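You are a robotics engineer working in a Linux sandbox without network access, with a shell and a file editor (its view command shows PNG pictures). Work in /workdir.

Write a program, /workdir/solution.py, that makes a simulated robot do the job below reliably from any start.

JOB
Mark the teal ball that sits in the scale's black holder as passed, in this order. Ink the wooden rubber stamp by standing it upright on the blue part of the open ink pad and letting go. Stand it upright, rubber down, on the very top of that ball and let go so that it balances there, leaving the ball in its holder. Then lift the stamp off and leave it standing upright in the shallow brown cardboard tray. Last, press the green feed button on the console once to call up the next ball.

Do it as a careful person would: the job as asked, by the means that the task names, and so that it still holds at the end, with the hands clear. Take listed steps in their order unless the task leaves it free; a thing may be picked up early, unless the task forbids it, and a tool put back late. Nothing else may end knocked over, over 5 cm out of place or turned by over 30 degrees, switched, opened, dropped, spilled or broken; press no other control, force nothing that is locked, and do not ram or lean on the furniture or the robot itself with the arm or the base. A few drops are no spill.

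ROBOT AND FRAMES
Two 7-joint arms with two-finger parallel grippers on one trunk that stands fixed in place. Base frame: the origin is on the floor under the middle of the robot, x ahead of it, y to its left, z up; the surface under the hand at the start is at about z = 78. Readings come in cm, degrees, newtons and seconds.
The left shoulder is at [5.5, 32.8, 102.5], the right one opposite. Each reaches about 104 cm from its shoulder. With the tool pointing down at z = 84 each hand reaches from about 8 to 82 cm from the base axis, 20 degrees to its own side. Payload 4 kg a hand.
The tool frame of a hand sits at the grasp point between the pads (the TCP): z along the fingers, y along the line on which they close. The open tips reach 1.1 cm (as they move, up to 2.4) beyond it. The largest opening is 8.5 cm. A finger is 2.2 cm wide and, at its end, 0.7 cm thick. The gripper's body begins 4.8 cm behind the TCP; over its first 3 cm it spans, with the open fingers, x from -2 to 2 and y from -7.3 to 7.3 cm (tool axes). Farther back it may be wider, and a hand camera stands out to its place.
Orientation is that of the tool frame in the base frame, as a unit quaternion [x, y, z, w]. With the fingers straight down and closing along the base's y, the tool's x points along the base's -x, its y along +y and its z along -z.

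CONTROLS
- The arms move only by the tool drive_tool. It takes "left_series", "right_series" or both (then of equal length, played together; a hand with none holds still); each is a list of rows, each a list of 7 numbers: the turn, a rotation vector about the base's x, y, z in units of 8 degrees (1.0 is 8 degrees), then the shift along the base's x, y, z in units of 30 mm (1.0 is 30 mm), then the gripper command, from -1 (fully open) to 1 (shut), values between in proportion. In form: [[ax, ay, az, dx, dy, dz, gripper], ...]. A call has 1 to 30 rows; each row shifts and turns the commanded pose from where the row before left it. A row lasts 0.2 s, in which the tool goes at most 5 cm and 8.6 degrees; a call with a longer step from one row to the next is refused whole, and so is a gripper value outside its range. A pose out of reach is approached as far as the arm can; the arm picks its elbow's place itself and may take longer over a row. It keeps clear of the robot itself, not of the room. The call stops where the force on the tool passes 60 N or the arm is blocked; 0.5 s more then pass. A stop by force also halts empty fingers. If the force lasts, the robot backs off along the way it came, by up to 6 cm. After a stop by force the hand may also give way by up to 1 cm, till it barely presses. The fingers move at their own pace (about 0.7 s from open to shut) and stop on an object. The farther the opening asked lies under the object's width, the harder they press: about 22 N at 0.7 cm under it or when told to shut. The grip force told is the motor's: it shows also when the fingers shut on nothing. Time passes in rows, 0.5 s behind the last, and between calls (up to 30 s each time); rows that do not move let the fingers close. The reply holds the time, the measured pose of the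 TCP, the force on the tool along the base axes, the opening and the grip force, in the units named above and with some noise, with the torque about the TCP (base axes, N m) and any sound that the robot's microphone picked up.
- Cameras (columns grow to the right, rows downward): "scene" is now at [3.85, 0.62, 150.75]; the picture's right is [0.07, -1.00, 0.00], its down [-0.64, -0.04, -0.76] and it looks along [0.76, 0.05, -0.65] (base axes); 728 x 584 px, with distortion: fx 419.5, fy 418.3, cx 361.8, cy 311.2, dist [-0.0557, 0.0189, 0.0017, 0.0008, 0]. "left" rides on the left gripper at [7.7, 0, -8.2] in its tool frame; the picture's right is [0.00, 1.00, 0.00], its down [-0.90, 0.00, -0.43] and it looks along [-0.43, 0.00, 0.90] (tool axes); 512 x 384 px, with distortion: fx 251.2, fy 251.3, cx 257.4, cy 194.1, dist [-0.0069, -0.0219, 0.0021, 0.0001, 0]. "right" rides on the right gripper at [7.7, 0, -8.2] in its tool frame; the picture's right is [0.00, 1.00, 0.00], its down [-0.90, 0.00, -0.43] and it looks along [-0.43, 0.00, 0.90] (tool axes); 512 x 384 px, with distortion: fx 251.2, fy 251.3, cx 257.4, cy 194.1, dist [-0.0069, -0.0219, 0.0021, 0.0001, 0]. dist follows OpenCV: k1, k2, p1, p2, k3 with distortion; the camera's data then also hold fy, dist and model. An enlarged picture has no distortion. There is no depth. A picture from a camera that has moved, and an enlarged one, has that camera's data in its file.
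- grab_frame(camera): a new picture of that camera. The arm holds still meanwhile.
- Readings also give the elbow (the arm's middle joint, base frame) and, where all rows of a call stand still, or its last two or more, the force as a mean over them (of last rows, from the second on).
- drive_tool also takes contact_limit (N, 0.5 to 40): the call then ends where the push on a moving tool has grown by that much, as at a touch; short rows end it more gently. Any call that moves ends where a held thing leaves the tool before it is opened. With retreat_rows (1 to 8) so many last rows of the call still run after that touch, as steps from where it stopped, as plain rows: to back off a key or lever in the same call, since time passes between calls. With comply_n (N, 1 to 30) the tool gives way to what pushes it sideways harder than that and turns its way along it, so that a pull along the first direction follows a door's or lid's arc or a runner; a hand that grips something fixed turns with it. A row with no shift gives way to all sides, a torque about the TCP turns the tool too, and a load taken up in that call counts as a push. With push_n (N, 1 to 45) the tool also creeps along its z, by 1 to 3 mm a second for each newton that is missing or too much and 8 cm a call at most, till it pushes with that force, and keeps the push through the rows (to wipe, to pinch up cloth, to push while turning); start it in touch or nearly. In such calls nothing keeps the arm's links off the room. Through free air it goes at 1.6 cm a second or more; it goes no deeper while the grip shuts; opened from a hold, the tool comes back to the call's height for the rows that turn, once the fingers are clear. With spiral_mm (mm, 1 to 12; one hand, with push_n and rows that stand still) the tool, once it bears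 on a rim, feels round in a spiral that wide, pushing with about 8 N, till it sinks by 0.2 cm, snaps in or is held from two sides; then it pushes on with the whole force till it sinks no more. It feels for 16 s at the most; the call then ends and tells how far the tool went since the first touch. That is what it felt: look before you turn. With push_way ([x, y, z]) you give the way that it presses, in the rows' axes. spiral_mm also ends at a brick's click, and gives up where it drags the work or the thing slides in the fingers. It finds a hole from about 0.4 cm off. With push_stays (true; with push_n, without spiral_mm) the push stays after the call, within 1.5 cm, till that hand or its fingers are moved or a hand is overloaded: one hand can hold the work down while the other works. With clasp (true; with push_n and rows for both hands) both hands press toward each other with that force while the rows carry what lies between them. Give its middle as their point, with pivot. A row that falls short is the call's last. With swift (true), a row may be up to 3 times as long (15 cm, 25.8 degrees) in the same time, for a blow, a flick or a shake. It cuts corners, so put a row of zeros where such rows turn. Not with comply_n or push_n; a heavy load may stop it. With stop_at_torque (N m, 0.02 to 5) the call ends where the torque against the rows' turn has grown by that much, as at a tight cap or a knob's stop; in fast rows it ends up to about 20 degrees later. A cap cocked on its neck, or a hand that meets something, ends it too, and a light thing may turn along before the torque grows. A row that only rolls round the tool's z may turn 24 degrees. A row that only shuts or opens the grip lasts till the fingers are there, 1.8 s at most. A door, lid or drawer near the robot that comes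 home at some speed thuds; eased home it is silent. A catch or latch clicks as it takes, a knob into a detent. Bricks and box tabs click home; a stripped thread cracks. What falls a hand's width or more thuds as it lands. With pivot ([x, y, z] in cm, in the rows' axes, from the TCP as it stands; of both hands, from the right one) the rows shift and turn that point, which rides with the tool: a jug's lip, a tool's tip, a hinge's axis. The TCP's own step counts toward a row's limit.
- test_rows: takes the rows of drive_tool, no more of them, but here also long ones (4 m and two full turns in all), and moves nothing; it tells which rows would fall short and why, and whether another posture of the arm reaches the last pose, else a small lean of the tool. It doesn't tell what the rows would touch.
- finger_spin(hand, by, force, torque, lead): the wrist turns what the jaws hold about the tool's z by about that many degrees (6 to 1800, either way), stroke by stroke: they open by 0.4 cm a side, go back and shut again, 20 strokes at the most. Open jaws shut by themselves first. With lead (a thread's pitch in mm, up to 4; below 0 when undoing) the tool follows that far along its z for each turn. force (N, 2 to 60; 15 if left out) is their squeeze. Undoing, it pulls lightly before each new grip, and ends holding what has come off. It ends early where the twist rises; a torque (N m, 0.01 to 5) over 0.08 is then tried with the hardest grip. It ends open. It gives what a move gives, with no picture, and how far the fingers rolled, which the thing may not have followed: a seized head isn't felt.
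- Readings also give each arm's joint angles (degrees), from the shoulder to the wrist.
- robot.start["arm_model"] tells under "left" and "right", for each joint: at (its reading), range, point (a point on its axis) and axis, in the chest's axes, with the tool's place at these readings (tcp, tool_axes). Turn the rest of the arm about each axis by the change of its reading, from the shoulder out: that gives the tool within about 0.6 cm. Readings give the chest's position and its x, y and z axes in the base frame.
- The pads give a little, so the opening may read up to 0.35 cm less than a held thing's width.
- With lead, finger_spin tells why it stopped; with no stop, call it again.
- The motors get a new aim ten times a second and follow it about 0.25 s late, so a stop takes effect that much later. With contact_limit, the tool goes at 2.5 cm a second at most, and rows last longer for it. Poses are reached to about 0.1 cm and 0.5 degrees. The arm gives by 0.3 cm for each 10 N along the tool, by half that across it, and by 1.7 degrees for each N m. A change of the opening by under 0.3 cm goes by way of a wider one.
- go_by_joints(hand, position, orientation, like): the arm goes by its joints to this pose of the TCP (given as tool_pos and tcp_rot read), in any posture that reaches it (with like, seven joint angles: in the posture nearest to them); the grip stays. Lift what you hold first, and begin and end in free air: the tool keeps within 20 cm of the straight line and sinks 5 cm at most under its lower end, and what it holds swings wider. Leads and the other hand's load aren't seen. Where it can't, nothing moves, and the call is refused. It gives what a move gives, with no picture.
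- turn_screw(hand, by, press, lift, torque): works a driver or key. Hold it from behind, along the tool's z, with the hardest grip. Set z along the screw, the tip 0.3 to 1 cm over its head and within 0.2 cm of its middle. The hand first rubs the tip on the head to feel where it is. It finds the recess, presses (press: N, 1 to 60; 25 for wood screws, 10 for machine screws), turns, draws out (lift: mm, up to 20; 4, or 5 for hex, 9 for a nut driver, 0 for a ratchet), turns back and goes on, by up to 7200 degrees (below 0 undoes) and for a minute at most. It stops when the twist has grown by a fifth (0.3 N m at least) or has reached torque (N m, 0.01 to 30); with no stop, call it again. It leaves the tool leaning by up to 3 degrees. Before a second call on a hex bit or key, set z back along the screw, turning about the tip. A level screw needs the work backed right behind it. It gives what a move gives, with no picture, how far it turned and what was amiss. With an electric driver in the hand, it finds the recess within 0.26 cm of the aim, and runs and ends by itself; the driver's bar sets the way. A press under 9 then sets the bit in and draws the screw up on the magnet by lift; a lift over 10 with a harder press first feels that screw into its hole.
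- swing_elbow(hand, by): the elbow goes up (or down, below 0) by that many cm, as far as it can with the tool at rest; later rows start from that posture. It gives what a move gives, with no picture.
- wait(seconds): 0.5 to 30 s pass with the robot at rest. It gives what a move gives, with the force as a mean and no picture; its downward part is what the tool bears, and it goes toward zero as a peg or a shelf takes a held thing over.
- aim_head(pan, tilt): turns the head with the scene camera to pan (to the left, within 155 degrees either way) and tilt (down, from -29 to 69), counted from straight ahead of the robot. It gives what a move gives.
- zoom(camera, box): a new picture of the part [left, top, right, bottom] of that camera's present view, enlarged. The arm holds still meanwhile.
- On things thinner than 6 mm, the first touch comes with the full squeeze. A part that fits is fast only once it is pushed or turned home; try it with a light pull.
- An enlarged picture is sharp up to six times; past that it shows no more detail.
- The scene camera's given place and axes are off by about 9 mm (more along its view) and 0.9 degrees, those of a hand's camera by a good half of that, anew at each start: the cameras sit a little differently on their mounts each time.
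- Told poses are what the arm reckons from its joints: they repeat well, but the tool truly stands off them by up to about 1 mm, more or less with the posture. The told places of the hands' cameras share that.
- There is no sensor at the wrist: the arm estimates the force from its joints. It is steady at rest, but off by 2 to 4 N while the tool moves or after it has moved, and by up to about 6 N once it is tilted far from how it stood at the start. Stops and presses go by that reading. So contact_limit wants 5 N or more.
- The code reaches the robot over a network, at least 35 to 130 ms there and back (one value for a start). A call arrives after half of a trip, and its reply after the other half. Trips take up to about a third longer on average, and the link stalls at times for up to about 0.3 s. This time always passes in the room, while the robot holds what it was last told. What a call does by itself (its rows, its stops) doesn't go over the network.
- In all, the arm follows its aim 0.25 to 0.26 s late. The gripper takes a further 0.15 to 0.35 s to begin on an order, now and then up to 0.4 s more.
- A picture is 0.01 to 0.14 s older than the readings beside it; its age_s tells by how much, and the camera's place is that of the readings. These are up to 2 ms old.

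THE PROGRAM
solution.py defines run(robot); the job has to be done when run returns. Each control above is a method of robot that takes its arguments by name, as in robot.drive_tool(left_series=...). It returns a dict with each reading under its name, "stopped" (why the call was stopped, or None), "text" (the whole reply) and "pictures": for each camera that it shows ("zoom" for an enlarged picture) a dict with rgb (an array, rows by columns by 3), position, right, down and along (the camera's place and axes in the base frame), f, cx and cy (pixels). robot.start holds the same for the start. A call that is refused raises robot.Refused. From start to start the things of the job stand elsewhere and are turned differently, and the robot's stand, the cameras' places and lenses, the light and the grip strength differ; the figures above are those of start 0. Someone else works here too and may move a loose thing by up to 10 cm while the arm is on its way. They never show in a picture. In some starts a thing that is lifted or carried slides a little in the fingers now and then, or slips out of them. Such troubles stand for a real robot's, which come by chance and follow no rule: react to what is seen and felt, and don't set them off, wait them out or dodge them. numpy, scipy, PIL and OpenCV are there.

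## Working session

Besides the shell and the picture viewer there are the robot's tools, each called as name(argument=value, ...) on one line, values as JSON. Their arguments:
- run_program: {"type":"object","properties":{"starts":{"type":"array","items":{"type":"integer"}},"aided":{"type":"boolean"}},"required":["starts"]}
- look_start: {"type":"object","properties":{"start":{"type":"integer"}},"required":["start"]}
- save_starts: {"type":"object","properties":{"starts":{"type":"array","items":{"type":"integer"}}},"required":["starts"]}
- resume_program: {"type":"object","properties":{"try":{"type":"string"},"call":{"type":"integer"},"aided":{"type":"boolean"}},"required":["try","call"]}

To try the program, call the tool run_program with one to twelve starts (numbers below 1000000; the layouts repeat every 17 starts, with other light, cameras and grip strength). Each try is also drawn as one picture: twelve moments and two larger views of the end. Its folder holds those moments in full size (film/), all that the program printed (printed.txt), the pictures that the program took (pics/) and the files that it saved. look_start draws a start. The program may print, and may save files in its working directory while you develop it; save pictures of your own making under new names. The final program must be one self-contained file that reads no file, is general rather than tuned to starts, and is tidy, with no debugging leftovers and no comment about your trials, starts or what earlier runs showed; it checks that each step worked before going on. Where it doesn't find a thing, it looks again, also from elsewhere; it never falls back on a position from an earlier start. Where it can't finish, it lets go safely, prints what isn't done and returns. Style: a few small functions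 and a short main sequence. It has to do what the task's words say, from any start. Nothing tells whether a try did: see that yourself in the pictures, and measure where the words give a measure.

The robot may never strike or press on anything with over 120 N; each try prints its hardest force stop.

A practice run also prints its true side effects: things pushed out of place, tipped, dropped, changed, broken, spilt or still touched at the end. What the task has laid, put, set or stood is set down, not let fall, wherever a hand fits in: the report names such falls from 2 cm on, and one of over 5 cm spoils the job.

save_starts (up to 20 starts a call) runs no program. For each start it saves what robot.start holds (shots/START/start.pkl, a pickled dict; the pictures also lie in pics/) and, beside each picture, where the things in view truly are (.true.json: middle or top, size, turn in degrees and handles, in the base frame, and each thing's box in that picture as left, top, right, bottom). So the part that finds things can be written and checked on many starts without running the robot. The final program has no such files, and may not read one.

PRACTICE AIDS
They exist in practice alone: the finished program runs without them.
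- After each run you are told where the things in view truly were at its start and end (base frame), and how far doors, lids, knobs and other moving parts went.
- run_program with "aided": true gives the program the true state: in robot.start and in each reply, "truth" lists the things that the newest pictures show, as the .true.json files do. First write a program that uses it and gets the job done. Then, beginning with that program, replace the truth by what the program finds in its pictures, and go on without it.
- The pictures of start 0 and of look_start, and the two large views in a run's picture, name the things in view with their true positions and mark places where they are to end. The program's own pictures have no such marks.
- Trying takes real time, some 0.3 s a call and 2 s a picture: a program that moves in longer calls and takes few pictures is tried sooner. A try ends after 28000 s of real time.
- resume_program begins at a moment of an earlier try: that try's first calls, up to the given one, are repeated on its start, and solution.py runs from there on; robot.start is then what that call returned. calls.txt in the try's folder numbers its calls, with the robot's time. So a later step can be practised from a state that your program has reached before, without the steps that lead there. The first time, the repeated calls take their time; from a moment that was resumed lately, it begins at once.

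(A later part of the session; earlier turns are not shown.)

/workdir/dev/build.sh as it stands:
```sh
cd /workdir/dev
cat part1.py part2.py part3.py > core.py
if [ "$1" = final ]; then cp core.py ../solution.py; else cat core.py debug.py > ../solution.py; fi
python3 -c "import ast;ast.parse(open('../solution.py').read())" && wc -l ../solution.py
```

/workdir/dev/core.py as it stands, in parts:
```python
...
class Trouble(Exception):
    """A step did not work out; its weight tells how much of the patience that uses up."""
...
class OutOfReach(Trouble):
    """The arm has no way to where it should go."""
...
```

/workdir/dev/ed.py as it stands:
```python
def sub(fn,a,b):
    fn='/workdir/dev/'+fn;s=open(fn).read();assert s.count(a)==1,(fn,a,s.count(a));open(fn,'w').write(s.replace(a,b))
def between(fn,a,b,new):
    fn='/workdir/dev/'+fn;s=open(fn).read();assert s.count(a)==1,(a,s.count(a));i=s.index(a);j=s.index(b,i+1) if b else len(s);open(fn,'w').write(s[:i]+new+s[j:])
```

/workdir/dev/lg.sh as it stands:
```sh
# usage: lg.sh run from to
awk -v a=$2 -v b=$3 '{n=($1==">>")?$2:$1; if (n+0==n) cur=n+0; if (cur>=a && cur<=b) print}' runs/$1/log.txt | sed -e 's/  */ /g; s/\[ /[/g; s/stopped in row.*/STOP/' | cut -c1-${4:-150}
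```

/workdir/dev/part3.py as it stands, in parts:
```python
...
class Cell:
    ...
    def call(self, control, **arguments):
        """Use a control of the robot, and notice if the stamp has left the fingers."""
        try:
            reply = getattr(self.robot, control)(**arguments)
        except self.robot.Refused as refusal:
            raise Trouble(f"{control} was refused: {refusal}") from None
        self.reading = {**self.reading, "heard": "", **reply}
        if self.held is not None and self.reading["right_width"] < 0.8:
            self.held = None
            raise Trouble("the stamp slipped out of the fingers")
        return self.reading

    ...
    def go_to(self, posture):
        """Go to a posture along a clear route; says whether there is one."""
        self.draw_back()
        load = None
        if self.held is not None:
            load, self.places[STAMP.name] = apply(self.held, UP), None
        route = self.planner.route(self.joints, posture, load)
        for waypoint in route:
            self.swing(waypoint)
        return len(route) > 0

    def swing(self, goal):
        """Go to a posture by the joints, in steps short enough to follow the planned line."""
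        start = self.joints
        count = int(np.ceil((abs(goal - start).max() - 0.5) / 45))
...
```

View /workdir/runs/014_start25/film.png

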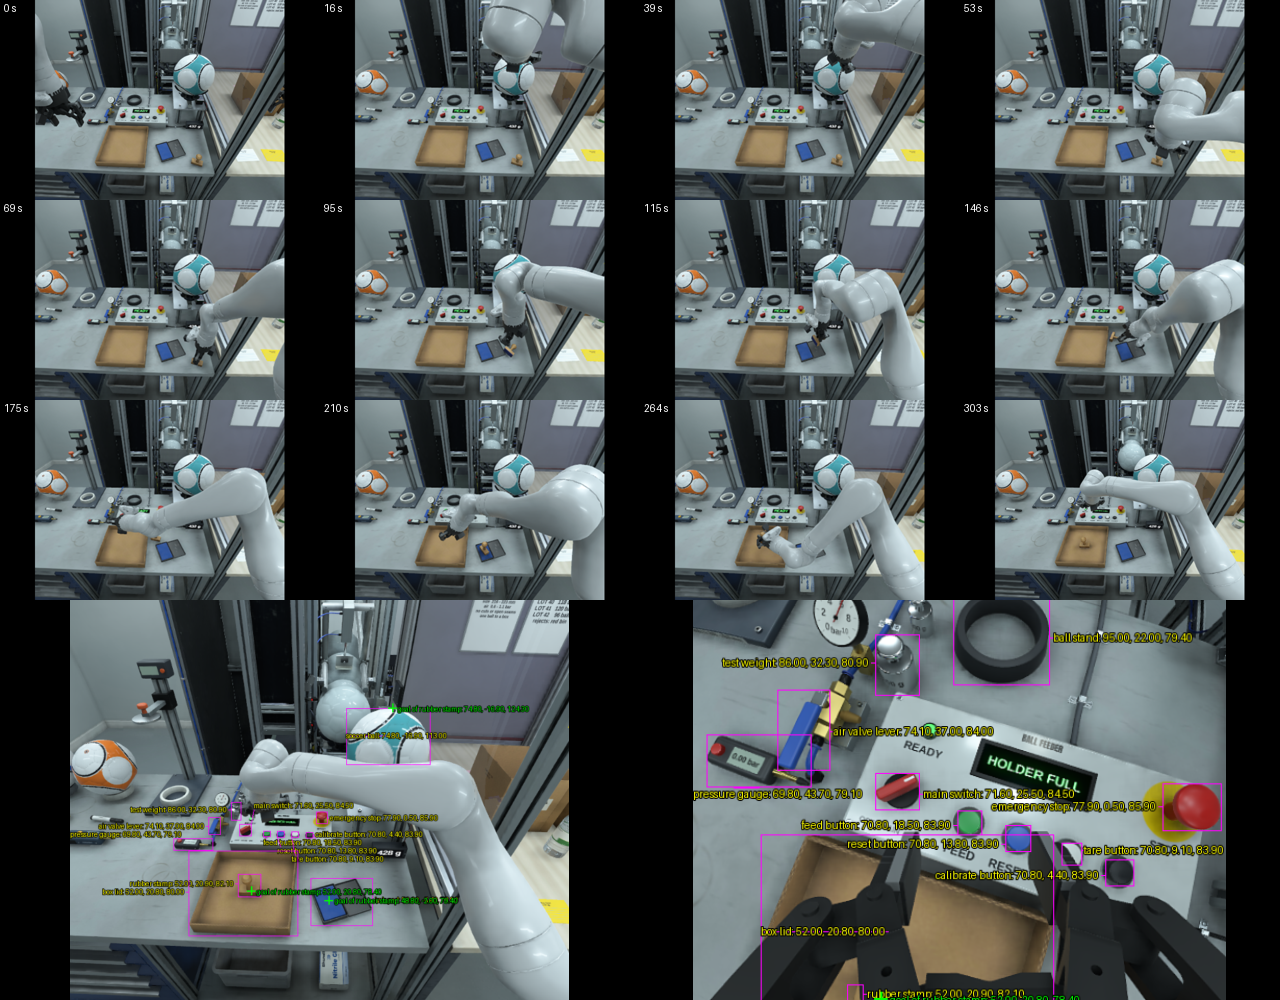

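```bash
cd /workdir; sh dev/lg.sh 014_start24 20 114 170 | grep -v swing | cut -c1-170; sed -n 84,88p runs/014_start25/calls.txt | cut -c1-400
```

```text
20 go_by 35.9 [50.73 -9.97 116.77] [43 21 -27 111 -90 -90 0] gap 8.9@6 F [-1.7, -0.1, 1.3] w 5.45 like 2 
 21 ball True [69.79 -16.83 113.09] [-0.01 0.07 0.09] corr [0.11 -0.25 0.09] [-0.26 -0.13 0. ] res [0.04 0.05 0.05 0.04]
22 go_by 38.7 [52.71 -15.7 117.81] [29 13 -28 96 -114 -78 35] gap 5.8@1 F [-2.3, -0.4, 1.7] w 5.45 like 0 
23 go_by 41.3 [54.59 -14.82 126.87] [15 4 -28 81 -138 -66 71] gap 7.1@7 F [0.0, 0.2, 0.2] w 5.45 like 2 
 24 ball True [69.81 -16.84 113.1 ] [0.01 0.06 0.1 ] corr [0.11 -0.28 0.12] [-0.27 -0.12 -0. ] res [0.05 0.04 0.05 0.03 0.03]
 >> 24 free_hand
 >> 24 ink_stamp
 25 detect tray 0.12 at [46.05 33.57 78.4 ] d tilt 0.0 err [2.55 0.67] yaw 20/106.0 cpu 0.3
 26 detect tray 0.95 at [44.77 34.23 78.4 ] d tilt 0.0 err [1.27 1.33] yaw 16/106.0 cpu 0.6
27 go_by 44.9 [49.55 6.8 116.56] [35 17 -29 82 -135 -58 96] gap 9.1@6 F [0.4, -0.9, 1.7] w 5.45 like 0 
28 go_by 47.0 [33.7 24.51 104.84] [53 29 -31 83 -134 -50 120] gap 7.0@3 F [0.3, -0.8, 0.1] w 5.45 like 1 
 29 detect tray 0.89 at [43.5 32.98 78.42] d tilt 0.0 err [-0. 0.08] yaw 16/106.0 cpu 0.4
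 30 detect ink pad 0.57 at [44.82 1.31 79.4 ] d tilt 0.0 err [0.12 0.01] yaw -85/-84.0 cpu 0.7
31 go_by 50.3 [34.89 1.49 108.06] [41 13 -31 93 -148 -71 98] gap 6.6@4 F [-1.4, -0.7, 0.3] w 5.45 like 0 
 32 detect ink pad 0.87 at [44.69 1.32 79.36] d tilt 0.0 err [-0.01 0.02] yaw -85/-84.0 cpu 0.7
 >> 32 pick_up
 33 detect stamp 0.52 at [34.47 -9.53 77.68] d tilt 2.7 err [-0.08 -0.13 -0.33] yaw 121/125.0 tilt 0 cpu 3.3
 33 detect stamp 0.50 at [30.97 -12.1 84.89] d tilt 142.4 err [-1.63 -1.98 0.25] yaw 85/125.0 tilt 0 cpu 0.8
34 go_by 58.1 [34.91 -8.71 111.51] [49 -2 -16 105 -147 -69 114] gap 4.8@5 F [-0.9, 1.0, 1.6] w 5.45 like 9 
35 go_by 60.2 [32.1 -15.25 111.2 ] [77 -18 13 116 -147 -67 129] gap 6.8@5 F [-0.9, -0.9, 0.3] w 5.45 like 0 
36 go_by 62.0 [27.21 -16.29 106.38] [100 -34 30 127 -149 -63 143] gap 7.1@8 F [-0.1, 0.2, 0.8] w 5.45 like 0 
 37 detect stamp 0.93 at [34.76 -9.2 77.74] d tilt 0.5 err [0.03 0.08 -0.26] yaw 125/125.0 tilt 0 cpu 0.7
 37 grip heading 138 pitch 75 x_z 0.26 in stamp [0. -0. 5.7] 5.4 cpu 6.1
38 go_by 66.3 [44.61 -2.24 121.46] [82 -15 29 120 -108 -20 140] gap 9.5@8 F [-0.1, -1.7, -0.1] w 5.45 like 1 
39 go_by 69.2 [43.76 7.86 113.77] [66 3 31 114 -68 22 137] gap 8.8@8 F [1.3, -0.5, 0.1] w 5.45 like 0 
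40 go_by 72.2 [35.67 -10.2 93.56] [49 21 31 107 -26 65 134] gap 6.9@8 F [-0.6, 0.4, 0.1] w 5.45 like 1 
 41 track stamp 0.91 at [34.76 -9.34 77.98] d [0.03 -0.1 -0.02] tilt 0.3 err [0.03 -0.03 -0.02] yaw 125/125.0 tilt 0 cpu 0.1
42 drive 75.5 [35.16 -9.63 87.72] [48 27 29 112 -32 56 140] gap 8.2@8 F [-0.2, -1.6, 0.3] w 5.45 15 
 43 track stamp 0.97 at [34.75 -9.4 77.97] d [-0. -0.06 -0.03] tilt 0.2 err [0.04 -0.1 -0.03] yaw 125/125.0 tilt 0 cpu 0.1
44 drive 77.9 [34.61 -9.34 83.73] [46 31 26 115 -36 49 143] gap 6.0@0 F [-0.3, 0.6, 0.6] w 5.45 15 
45 drive 79.5 [34.62 -9.34 83.76] [46 31 26 115 -36 49 143] gap 6.0@0 F [-1.5, 0.3, 1.1] w 2.93 
46 drive 80.6 [34.65 -9.41 88.26] [49 26 29 113 -32 56 139] gap 8.1@5 F [-0.8, 0.2, -0.1] w 2.93 
 47 held stamp 0.95 at [34.82 -9.46 82.47] d [0.02 -0. -0.04] tilt 1.4 err [0.04 -0.11 -0.04] yaw 125/125.0 tilt 1 cpu 0.1
 >> 47 carry
48 go_by 83.2 [44.75 1.46 89.69] [50 38 29 87 -36 66 113] gap 7.3@1 F [-1.3, -0.9, -0.5] w 2.93 like 0 
 49 track ink pad 0.96 at [44.75 1.28 79.37] d [0.06 -0.04 0.01] tilt 0.0 err [0.05 -0.02] yaw -84/-84.0 cpu 0.1
 >> 49 set_down
 50 held stamp 0.95 at [44.72 1.29 83.9 ] d [-0.03 -0.04 0.01] tilt 0.4 err [0.02 -0.13 -0. ] yaw 110/110.0 tilt 1 cpu 0.1
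51 drive 86.2 [44.67 1.5 85.81] [50 41 28 90 -38 61 114] gap 6.6@2 F [-1.2, -0.3, -0.2] w 2.93 10 
52 drive 88.8 [44.65 1.48 85.14] [49 42 27 90 -38 60 114] gap 6.0@2 F [-1.4, 0.2, 0.4] w 2.93 5 STOP
53 drive 90.2 [44.65 1.48 85.14] [49 42 27 90 -38 60 114] gap 6.0@2 F [-1.5, 0.1, 0.5] w 5.45 
54 drive 91.7 [45.39 0.39 95.14] [50 34 30 82 -33 73 108] gap 8.7@1 F [0.0, 0.2, -0.1] w 5.45 
55 wait 93.8 [45.37 0.4 95.08] [49 34 30 82 -33 73 108] gap 8.6@1 F [-1.6, 0.2, -0.5] w 5.45 
 56 track stamp 0.92 at [44.69 1.33 79.36] d [0.07 0.08 0.01] tilt 0.3 err [-0.03 -0.07 -0.04] yaw 109/108.0 tilt 0 cpu 0.1
 57 track ink pad 0.82 at [44.69 1.32 79.34] d [-0.06 0.04 -0.03] tilt 0.1 err [-0.01 0.02] yaw -84/-84.0 cpu 0.1
 >> 57 free_hand
 >> 57 mark_ball
 >> 57 pick_up
 57 grip heading -11 pitch 27 x_z 0.89 in stamp [0. -0. 5.7] 5.4 cpu 1.3
58 go_by 97.8 [47.73 13.21 93.99] [49 34 17 87 -41 46 93] gap 9.5@5 F [0.2, -1.4, 0.2] w 5.45 like 3 
59 go_by 99.9 [48.54 21.73 95.38] [53 35 9 92 -55 20 82] gap 8.1@5 F [1.2, -0.4, 0.0] w 5.45 like 0 
60 go_by 102.1 [48.69 23.87 94.81] [55 36 -1 97 -64 -7 67] gap 7.9@5 F [1.2, -0.9, 0.3] w 5.45 like 0 
61 go_by 104.2 [47.33 20.58 93.6 ] [58 38 -10 102 -75 -33 53] gap 7.4@5 F [0.1, 0.2, 0.2] w 5.45 like 1 
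62 go_by 106.4 [44.23 12.37 91.73] [60 40 -19 108 -86 -59 39] gap 7.6@5 F [-0.4, 0.6, 0.1] w 5.45 like 0 
63 go_by 108.5 [39.46 2.31 93.52] [61 43 -29 112 -97 -85 26] gap 4.9@4 F [0.6, -0.4, 1.5] w 5.45 like 1 
 64 track stamp 0.96 at [44.8 1.41 79.19] d [0.11 0.07 -0.18] tilt 0.2 err [0.1 -0.01 -0.21] yaw 109/108.0 tilt 0 cpu 0.1
65 drive 111.8 [42.79 1.88 88.5 ] [59 50 -25 112 -91 -82 22] gap 8.0@4 F [-0.7, 0.5, 1.4] w 5.45 15 
 66 track stamp 0.95 at [44.73 1.47 79.35] d [-0.02 0.05 0.02] tilt 0.4 err [0.01 0.06 -0.05] yaw 109/108.0 tilt 0 cpu 0.1
67 drive 114.3 [44.64 1.39 84.99] [58 54 -22 112 -87 -80 18] gap 5.0@2 F [-1.2, -0.5, 1.4] w 5.45 15 
68 drive 116.0 [44.64 1.43 85.03] [58 54 -23 112 -87 -80 18] gap 5.1@2 F [-0.7, -1.0, 1.6] w 2.93 
69 drive 117.0 [44.65 1.47 89.56] [56 48 -25 112 -90 -81 24] gap 9.7@2 F [-1.2, -0.1, -0.3] w 2.93 
 70 held stamp 0.96 at [44.71 1.51 83.87] d [-0.02 -0.01 -0.01] tilt 0.2 err [-0. 0.02 -0.03] yaw 106/108.0 tilt 0 cpu 0.1
 >> 70 carry
71 go_by 120.5 [56.08 1.14 108.54] [54 38 -13 82 -104 -84 64] gap 8.6@5 F [-2.6, -0.6, 1.0] w 2.93 like 0 
72 go_by 123.3 [60.77 -4.92 131.31] [52 28 -3 51 -116 -88 103] gap 7.3@5 F [-2.4, 0.8, 0.1] w 2.93 like 3 
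73 drive 125.4 [69.79 -16.91 131.32] [34 25 -4 56 -121 -72 110] gap 2.5@13 F [-1.8, -0.1, 1.1] w 2.93 
 >> 73 set_down
 74 held stamp 0.98 at [69.78 -16.91 125.55] d [-0.02 -0.06 -0.08] tilt 2.0 err [0.1 0.08 -0.15] yaw 91/91.0 tilt 2 cpu 0.1
75 drive 127.0 [69.9 -16.85 130.44] [33 26 -4 55 -123 -73 110] gap 2.3@13 F [-1.7, 0.0, 1.9] w 2.93 10 
76 drive 130.5 [69.91 -16.85 129.55] [33 25 -5 57 -122 -72 109] gap 2.3@13 F [-1.6, 0.1, 2.0] w 2.93 5 STOP
77 drive 131.9 [69.91 -16.85 129.54] [33 25 -5 57 -122 -72 109] gap 2.3@13 F [-1.1, -1.3, 1.3] w 5.45 
78 drive 133.6 [65.42 -14.55 138.13] [38 26 -6 40 -122 -86 120] gap 6.4@8 F [-1.5, 0.8, 1.2] w 5.45 
79 wait 135.7 [65.43 -14.61 138.14] [38 26 -6 40 -122 -86 119] gap 6.4@8 F [-2.0, 0.6, 1.8] w 5.45 
 80 track stamp 0.88 at [69.88 -16.76 123.86] d [0.08 -0.07 0.08] tilt 1.0 err [0.12 0.08 -0.14] yaw 91/91.0 tilt 1 cpu 0.1
 >> 80 free_hand
 >> 80 stow_stamp
 >> 80 pick_up
 80 grip heading -29 pitch 26 x_z 0.90 in stamp [0. 0. 5.7] 5.4 cpu 0.1
81 go_by 137.0 [65.08 -14.12 138.31] [41 26 -5 42 -118 -86 117] gap 7.2@8 F [-1.2, 0.1, 1.3] w 5.45 like 4 
 82 track stamp 0.92 at [69.91 -16.8 123.69] d [0.1 -0.08 -0.41] tilt 0.7 err [0.18 0.03 -0.31] yaw 91/91.0 tilt 1 cpu 0.1
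83 drive 140.3 [67.92 -15.63 133.2 ] [38 25 -2 53 -119 -77 110] gap 4.4@13 F [-1.0, 1.3, 2.4] w 5.45 15 
 84 track stamp 0.91 at [69.86 -16.74 123.91] d [0.09 -0.01 -0.18] tilt 1.0 err [0.11 0.09 -0.09] yaw 91/91.0 tilt 1 cpu 0.1
85 drive 143.0 [69.66 -16.66 129.75] [36 25 -2 60 -118 -72 105] gap 2.4@13 F [-1.0, 0.0, 0.9] w 5.45 15 
86 drive 144.6 [69.66 -16.65 129.75] [36 25 -2 60 -118 -72 105] gap 2.4@13 F [-0.8, -0.1, 1.5] w 2.93 
87 drive 146.8 [60.65 -4.67 131.23] [52 30 -5 50 -114 -90 102] gap 7.4@5 F [-0.6, 0.5, 1.0] w 2.93 
 88 held stamp 0.93 at [60.83 -4.83 125.57] d [0.02 -0.09 -0.01] tilt 2.1 err [-0.05 0.08 0.16] yaw 90/91.0 tilt 1 cpu 0.1
 >> 88 carry
89 go_by 150.5 [58.6 11.41 116.24] [56 38 -16 72 -94 -77 83] gap 8.2@5 F [-0.6, -0.7, 0.6] w 2.93 like 0 
90 go_by 152.7 [52.23 25.14 101.9 ] [56 46 -23 88 -70 -62 63] gap 9.9@6 F [0.9, -0.1, 0.1] w 2.93 like 1 
91 go_by 155.0 [43.51 32.9 88.58] [50 55 -29 96 -41 -45 44] gap 7.9@3 F [1.0, 0.0, -0.4] w 2.88 like 0 
 92 track tray 0.98 at [43.52 32.97 78.48] d [0.02 -0. 0.06] tilt 0.1 err [0.02 0.07] yaw 16/106.0 cpu 0.1
 >> 92 set_down
 93 held stamp 0.93 at [43.52 32.92 82.84] d [0.02 -0.04 -0.08] tilt 2.1 err [-0.01 0.18 -0.27] yaw 167/165.0 tilt 3 cpu 0.1
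94 drive 158.1 [43.71 32.98 84.9 ] [50 59 -29 94 -40 -46 42] gap 4.9@3 F [0.5, -0.5, -0.7] w 2.88 10 
95 drive 162.3 [43.74 33.04 83.74] [50 60 -28 94 -38 -47 41] gap 3.9@3 F [1.1, -0.6, 1.8] w 2.88 5 STOP
96 drive 163.9 [43.63 32.99 83.73] [50 60 -28 94 -40 -46 42] gap 4.0@3 F [1.6, 0.3, -0.5] w 5.45 
97 drive 165.5 [40.26 29.35 92.36] [50 47 -30 104 -47 -46 44] gap 10.9@3 F [1.2, 0.7, 0.6] w 5.45 
98 wait 167.6 [40.31 29.37 92.36] [50 47 -30 104 -47 -46 44] gap 11.0@3 F [1.2, 1.0, -0.6] w 5.45 
 99 track stamp 0.83 at [43.59 33.05 78.16] d [-0. 0.02 0.16] tilt 3.8 err [0.11 0.32 -0.25] yaw 163/163.0 tilt 0 cpu 0.1
 100 track tray 0.98 at [43.42 32.84 78.49] d [-0.1 -0.13 0.01] tilt 0.1 err [0.02 0.04] yaw 16/106.0 cpu 0.1
 >> 100 free_hand
 >> 100 press_feed
 101 button None 
 102 button [67.05 19.74 84.3 ] [1.25 1.24 -0. ]
103 go_by 171.0 [52.51 26.98 105.17] [56 48 -29 75 -81 -67 67] gap 7.8@6 F [0.2, 0.4, 0.2] w 5.45 like 1 
104 go_by 173.3 [48.01 22.5 107.81] [60 50 -31 46 -112 -89 89] gap 8.4@6 F [-1.6, 0.1, 0.5] w 5.45 like 1 
 105 button [65.79 18.56 84.3 ] [-0.01 0.06 0. ]
106 go_by 176.2 [62.5 17.32 96.46] [33 49 -33 64 -124 -51 123] gap 6.0@8 F [-0.2, 0.3, 1.1] w 5.45 like 2 
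 107 button [65.78 18.6 84.3 ] [-0.02 0.1 0. ]
108 drive 178.2 [62.5 17.32 96.48] [33 49 -33 64 -124 -51 123] gap 6.0@8 F [-0.7, 0.5, 0.7] w 0.0 
109 drive 182.4 [65.31 18.44 87.8 ] [34 57 -29 62 -121 -44 119] gap 2.9@16 F [1.0, 0.3, 0.2] w 0.0 15 
110 drive 187.8 [65.34 18.48 86.47] [35 58 -28 62 -119 -43 118] gap 2.0@16 F [-0.6, -2.1, 7.4] w 0.0 14 click, thud
111 drive 189.4 [65.34 18.37 88.36] [34 57 -30 62 -121 -44 120] gap 3.4@16 F [0.1, 0.7, -0.6] w 0.0 
112 drive 190.8 [62.52 17.32 96.43] [33 49 -33 64 -125 -51 123] gap 6.0@8 F [0.0, 0.5, -0.6] w 0.0 
113 drive 193.2 [62.52 17.36 96.48] [33 49 -33 64 -125 -51 123] gap 6.0@8 F [-1.1, -0.5, 1.1] w 5.35 
 >> 114 free_hand
84 151.1 s drive_tool
85 151.1 s zoom
86 155.8 s go_by_joints
87 157.9 s go_by_joints
88 160.2 s go_by_joints
```

```bash
cd /workdir/dev; python3 - <<'E'
from ed import *
sub('part3.py','raise Trouble(f"{control} was refused: {refusal}") from None','raise OutOfReach(f"{control} was refused: {refusal}") from None')
sub('part3.py','''        for waypoint in route:
            self.swing(waypoint)
        return len(route) > 0
''','''        try:
            for waypoint in route:
                self.swing(waypoint)
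        except OutOfReach:
            return False
        return len(route) > 0
''')
E
sh build.sh; cat falls.py; cat t_chain.py; cat t_cov.py
```

```text
1182 ../solution.py
import re,glob,sys,numpy as np
from util import *
for f in sorted(sum([glob.glob(f'/workdir/runs/{a}/log.txt') for a in sys.argv[1:]],[])):
    run=f[:-8];L=[]
    for l in open(f):
        m=re.match(r'(\d+) (\w+) ([\d.]+) \[([^\]]+)\].* w ([\d.]+)',l)
        if m:L.append((int(m[1]),np.array(m[4].split(),float)))
        if 'slipped' in l:
            n=L[-1][0];g=[x for x in sorted(glob.glob(run+'/trk_*')) if int(x.split('_')[-2])>n]
            for x in g[:8]:
                d=trk(x)
                if d['found'] is not None and d['thing']=='stamp':break
            t=d['truth']['rubber stamp'];b=np.r_[d['ball'][:2],78]
            print(run[14:],n,'from',(L[-2][1]-b).round(),'to',(L[-1][1]-b).round(),'-> lands',(t['centre']-b).round(1),'tilt',t['tilt'])
from t_cov2 import *
from collections import Counter
rng=np.random.default_rng(int(sys.argv[2]));N=int(sys.argv[1]);cnt=Counter();t0=time.time()
for k in range(N):
    if k%5==0:c=Fake(k//5%17)
    f0=c.places['stamp']=landing(rng,c);spots=spots_on(c.places['ink pad'],(0,12,-12,180,192,168)) if k%2 else spots_on(c.places['tray']);ch='';lens=[]
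    for it in range(4):
        try:tool,o,q=choose_grip(c,spots)
        except Trouble:ch+='X';break
        held=inv(tool)@c.places['stamp'];ch+='w' if abs(held[1,2])>.9 else 's' if abs(held[1,2])>.2 else 'n' if o==NARROW else 'k'
        for r,t in enumerate([spots,*c.planner.refuges()]):
            P,K=c.planner.judge(ways_down(t,held))
            if K.min()<np.inf:break
        b=np.unravel_index((K+effort(P,q)).argmin(),K.shape);ch+=str(r)
        q0=c.planner.postures(way_up(tool)[-1]);q0=q0[effort(q0,q).argmin()]
        try:
            R=c.planner.route(q0,P[b],apply(held,UP));Q=np.vstack([np.linspace(a,b_,10) for a,b_ in zip([q0,*R],R)]);_,_,p,A=c.planner.forward(Q);L=p+A@apply(held,UP)-(*c.ball[:2],78)
            lens.append((norm(np.diff(L,axis=0),axis=1).sum(),norm(L[-1]-L[0]),L[:,0].min(),L[:,2].max(),abs(P[b]-q0).max()))
        except Trouble:ch+='!'
        c.places['stamp']=t[b[0]]
        if r==0:break
    cnt[ch]+=1
    if '!' in ch or 'X' in ch or len(ch)>6 or any(l[0]>l[1]+25 or l[2]<-36 for l in lens):print(k,ch,(f0[:3,3]-c.ball).round(),np.array(lens).round().tolist())
print(cnt,time.time()-t0)
from util import *
import kin,time
from core import *
class Fake:
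    def __init__(s,n):
        st=kin.start(n);T=kin.truth(n);s.planner=Planner(st);s.planner.ball=s.ball=np.array(T['soccer ball']['centre']);s.places=s.planner.places
        p=T['ink pad'];s.places['ink pad']=pose((*p['top'][:2],PAD_TOP),turn('z',p['yaw']))
        p=T['box lid'];s.places['tray']=pose((*p['top'][:2],TRAY_FLOOR),turn('z',p['yaw']))
        s.failed_grips=[];s.joints=np.array([28,17,-31,91,-145,-71,95.]);s.T=T
    def place_of(s,t):return s.places[t.name]
def lying(rng,c,xr=(-37,-2),yr=(-11,70)):
    while 1:
        r=STAMP.rests[rng.integers(12,60)];p=np.array([rng.uniform(*xr),rng.uniform(*yr),0])+(*c.ball[:2],0)
        f=shifted(r,(p-apply(r,2.5*UP))*(1,1,0));pts=apply(f,np.vstack(STAMP.parts))
        for up in (0,0.45,0.65,1.45):
            d=c.planner.distances(pts+up*UP)
            if d[:,1:].min()>-0.05:
                if up and c.planner.distances(apply(f,np.array([[0,0,.8],[0,0,6.3]]))*(1,1,0)+(0,0,BENCH+up-.15))[:,1:].min(axis=1).max()>0: break
                return shifted(f,up*UP)
if __name__=='__main__':
    rng=np.random.default_rng(1);N=int(sys.argv[1]);res=[]
    im=np.full((420,900,3),255,np.uint8)
    for k in range(N):
        if k%10==0:c=Fake(k//10%17)
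        f=c.places['stamp']=lying(rng,c);g=grips_on(f)
        costs=c.planner.judge([way_in(t)+way_up(t) for t,_ in g])[1].min(axis=1)
        cr=np.array([crowding(c,*x) for x in g])
        ok=costs<np.inf;kind=3 if not ok.any() else 0 if cr[ok].min()==0 else 1 if cr[ok].min()<600 else 2
        res.append(kind)
        a,b=[(int(760-10*(q[1]-c.ball[1])),int(10-10*(q[0]-c.ball[0]))) for q in (f[:3,3],apply(f,6.3*UP))]
        col=[(200,230,200),(0,200,255),(255,0,0),(0,0,255)][kind];cv2.line(im,a,b,col,1);cv2.circle(im,b,4,col,-1)
    for lo,hi in STATION[:-1]:cv2.rectangle(im,(int(760-10*hi[1]),int(10-10*hi[0])),(int(760-10*lo[1]),int(10-10*lo[0])),(0,0,0))
    cv2.imwrite('a.png',im);print(np.bincount(res)/N)
```

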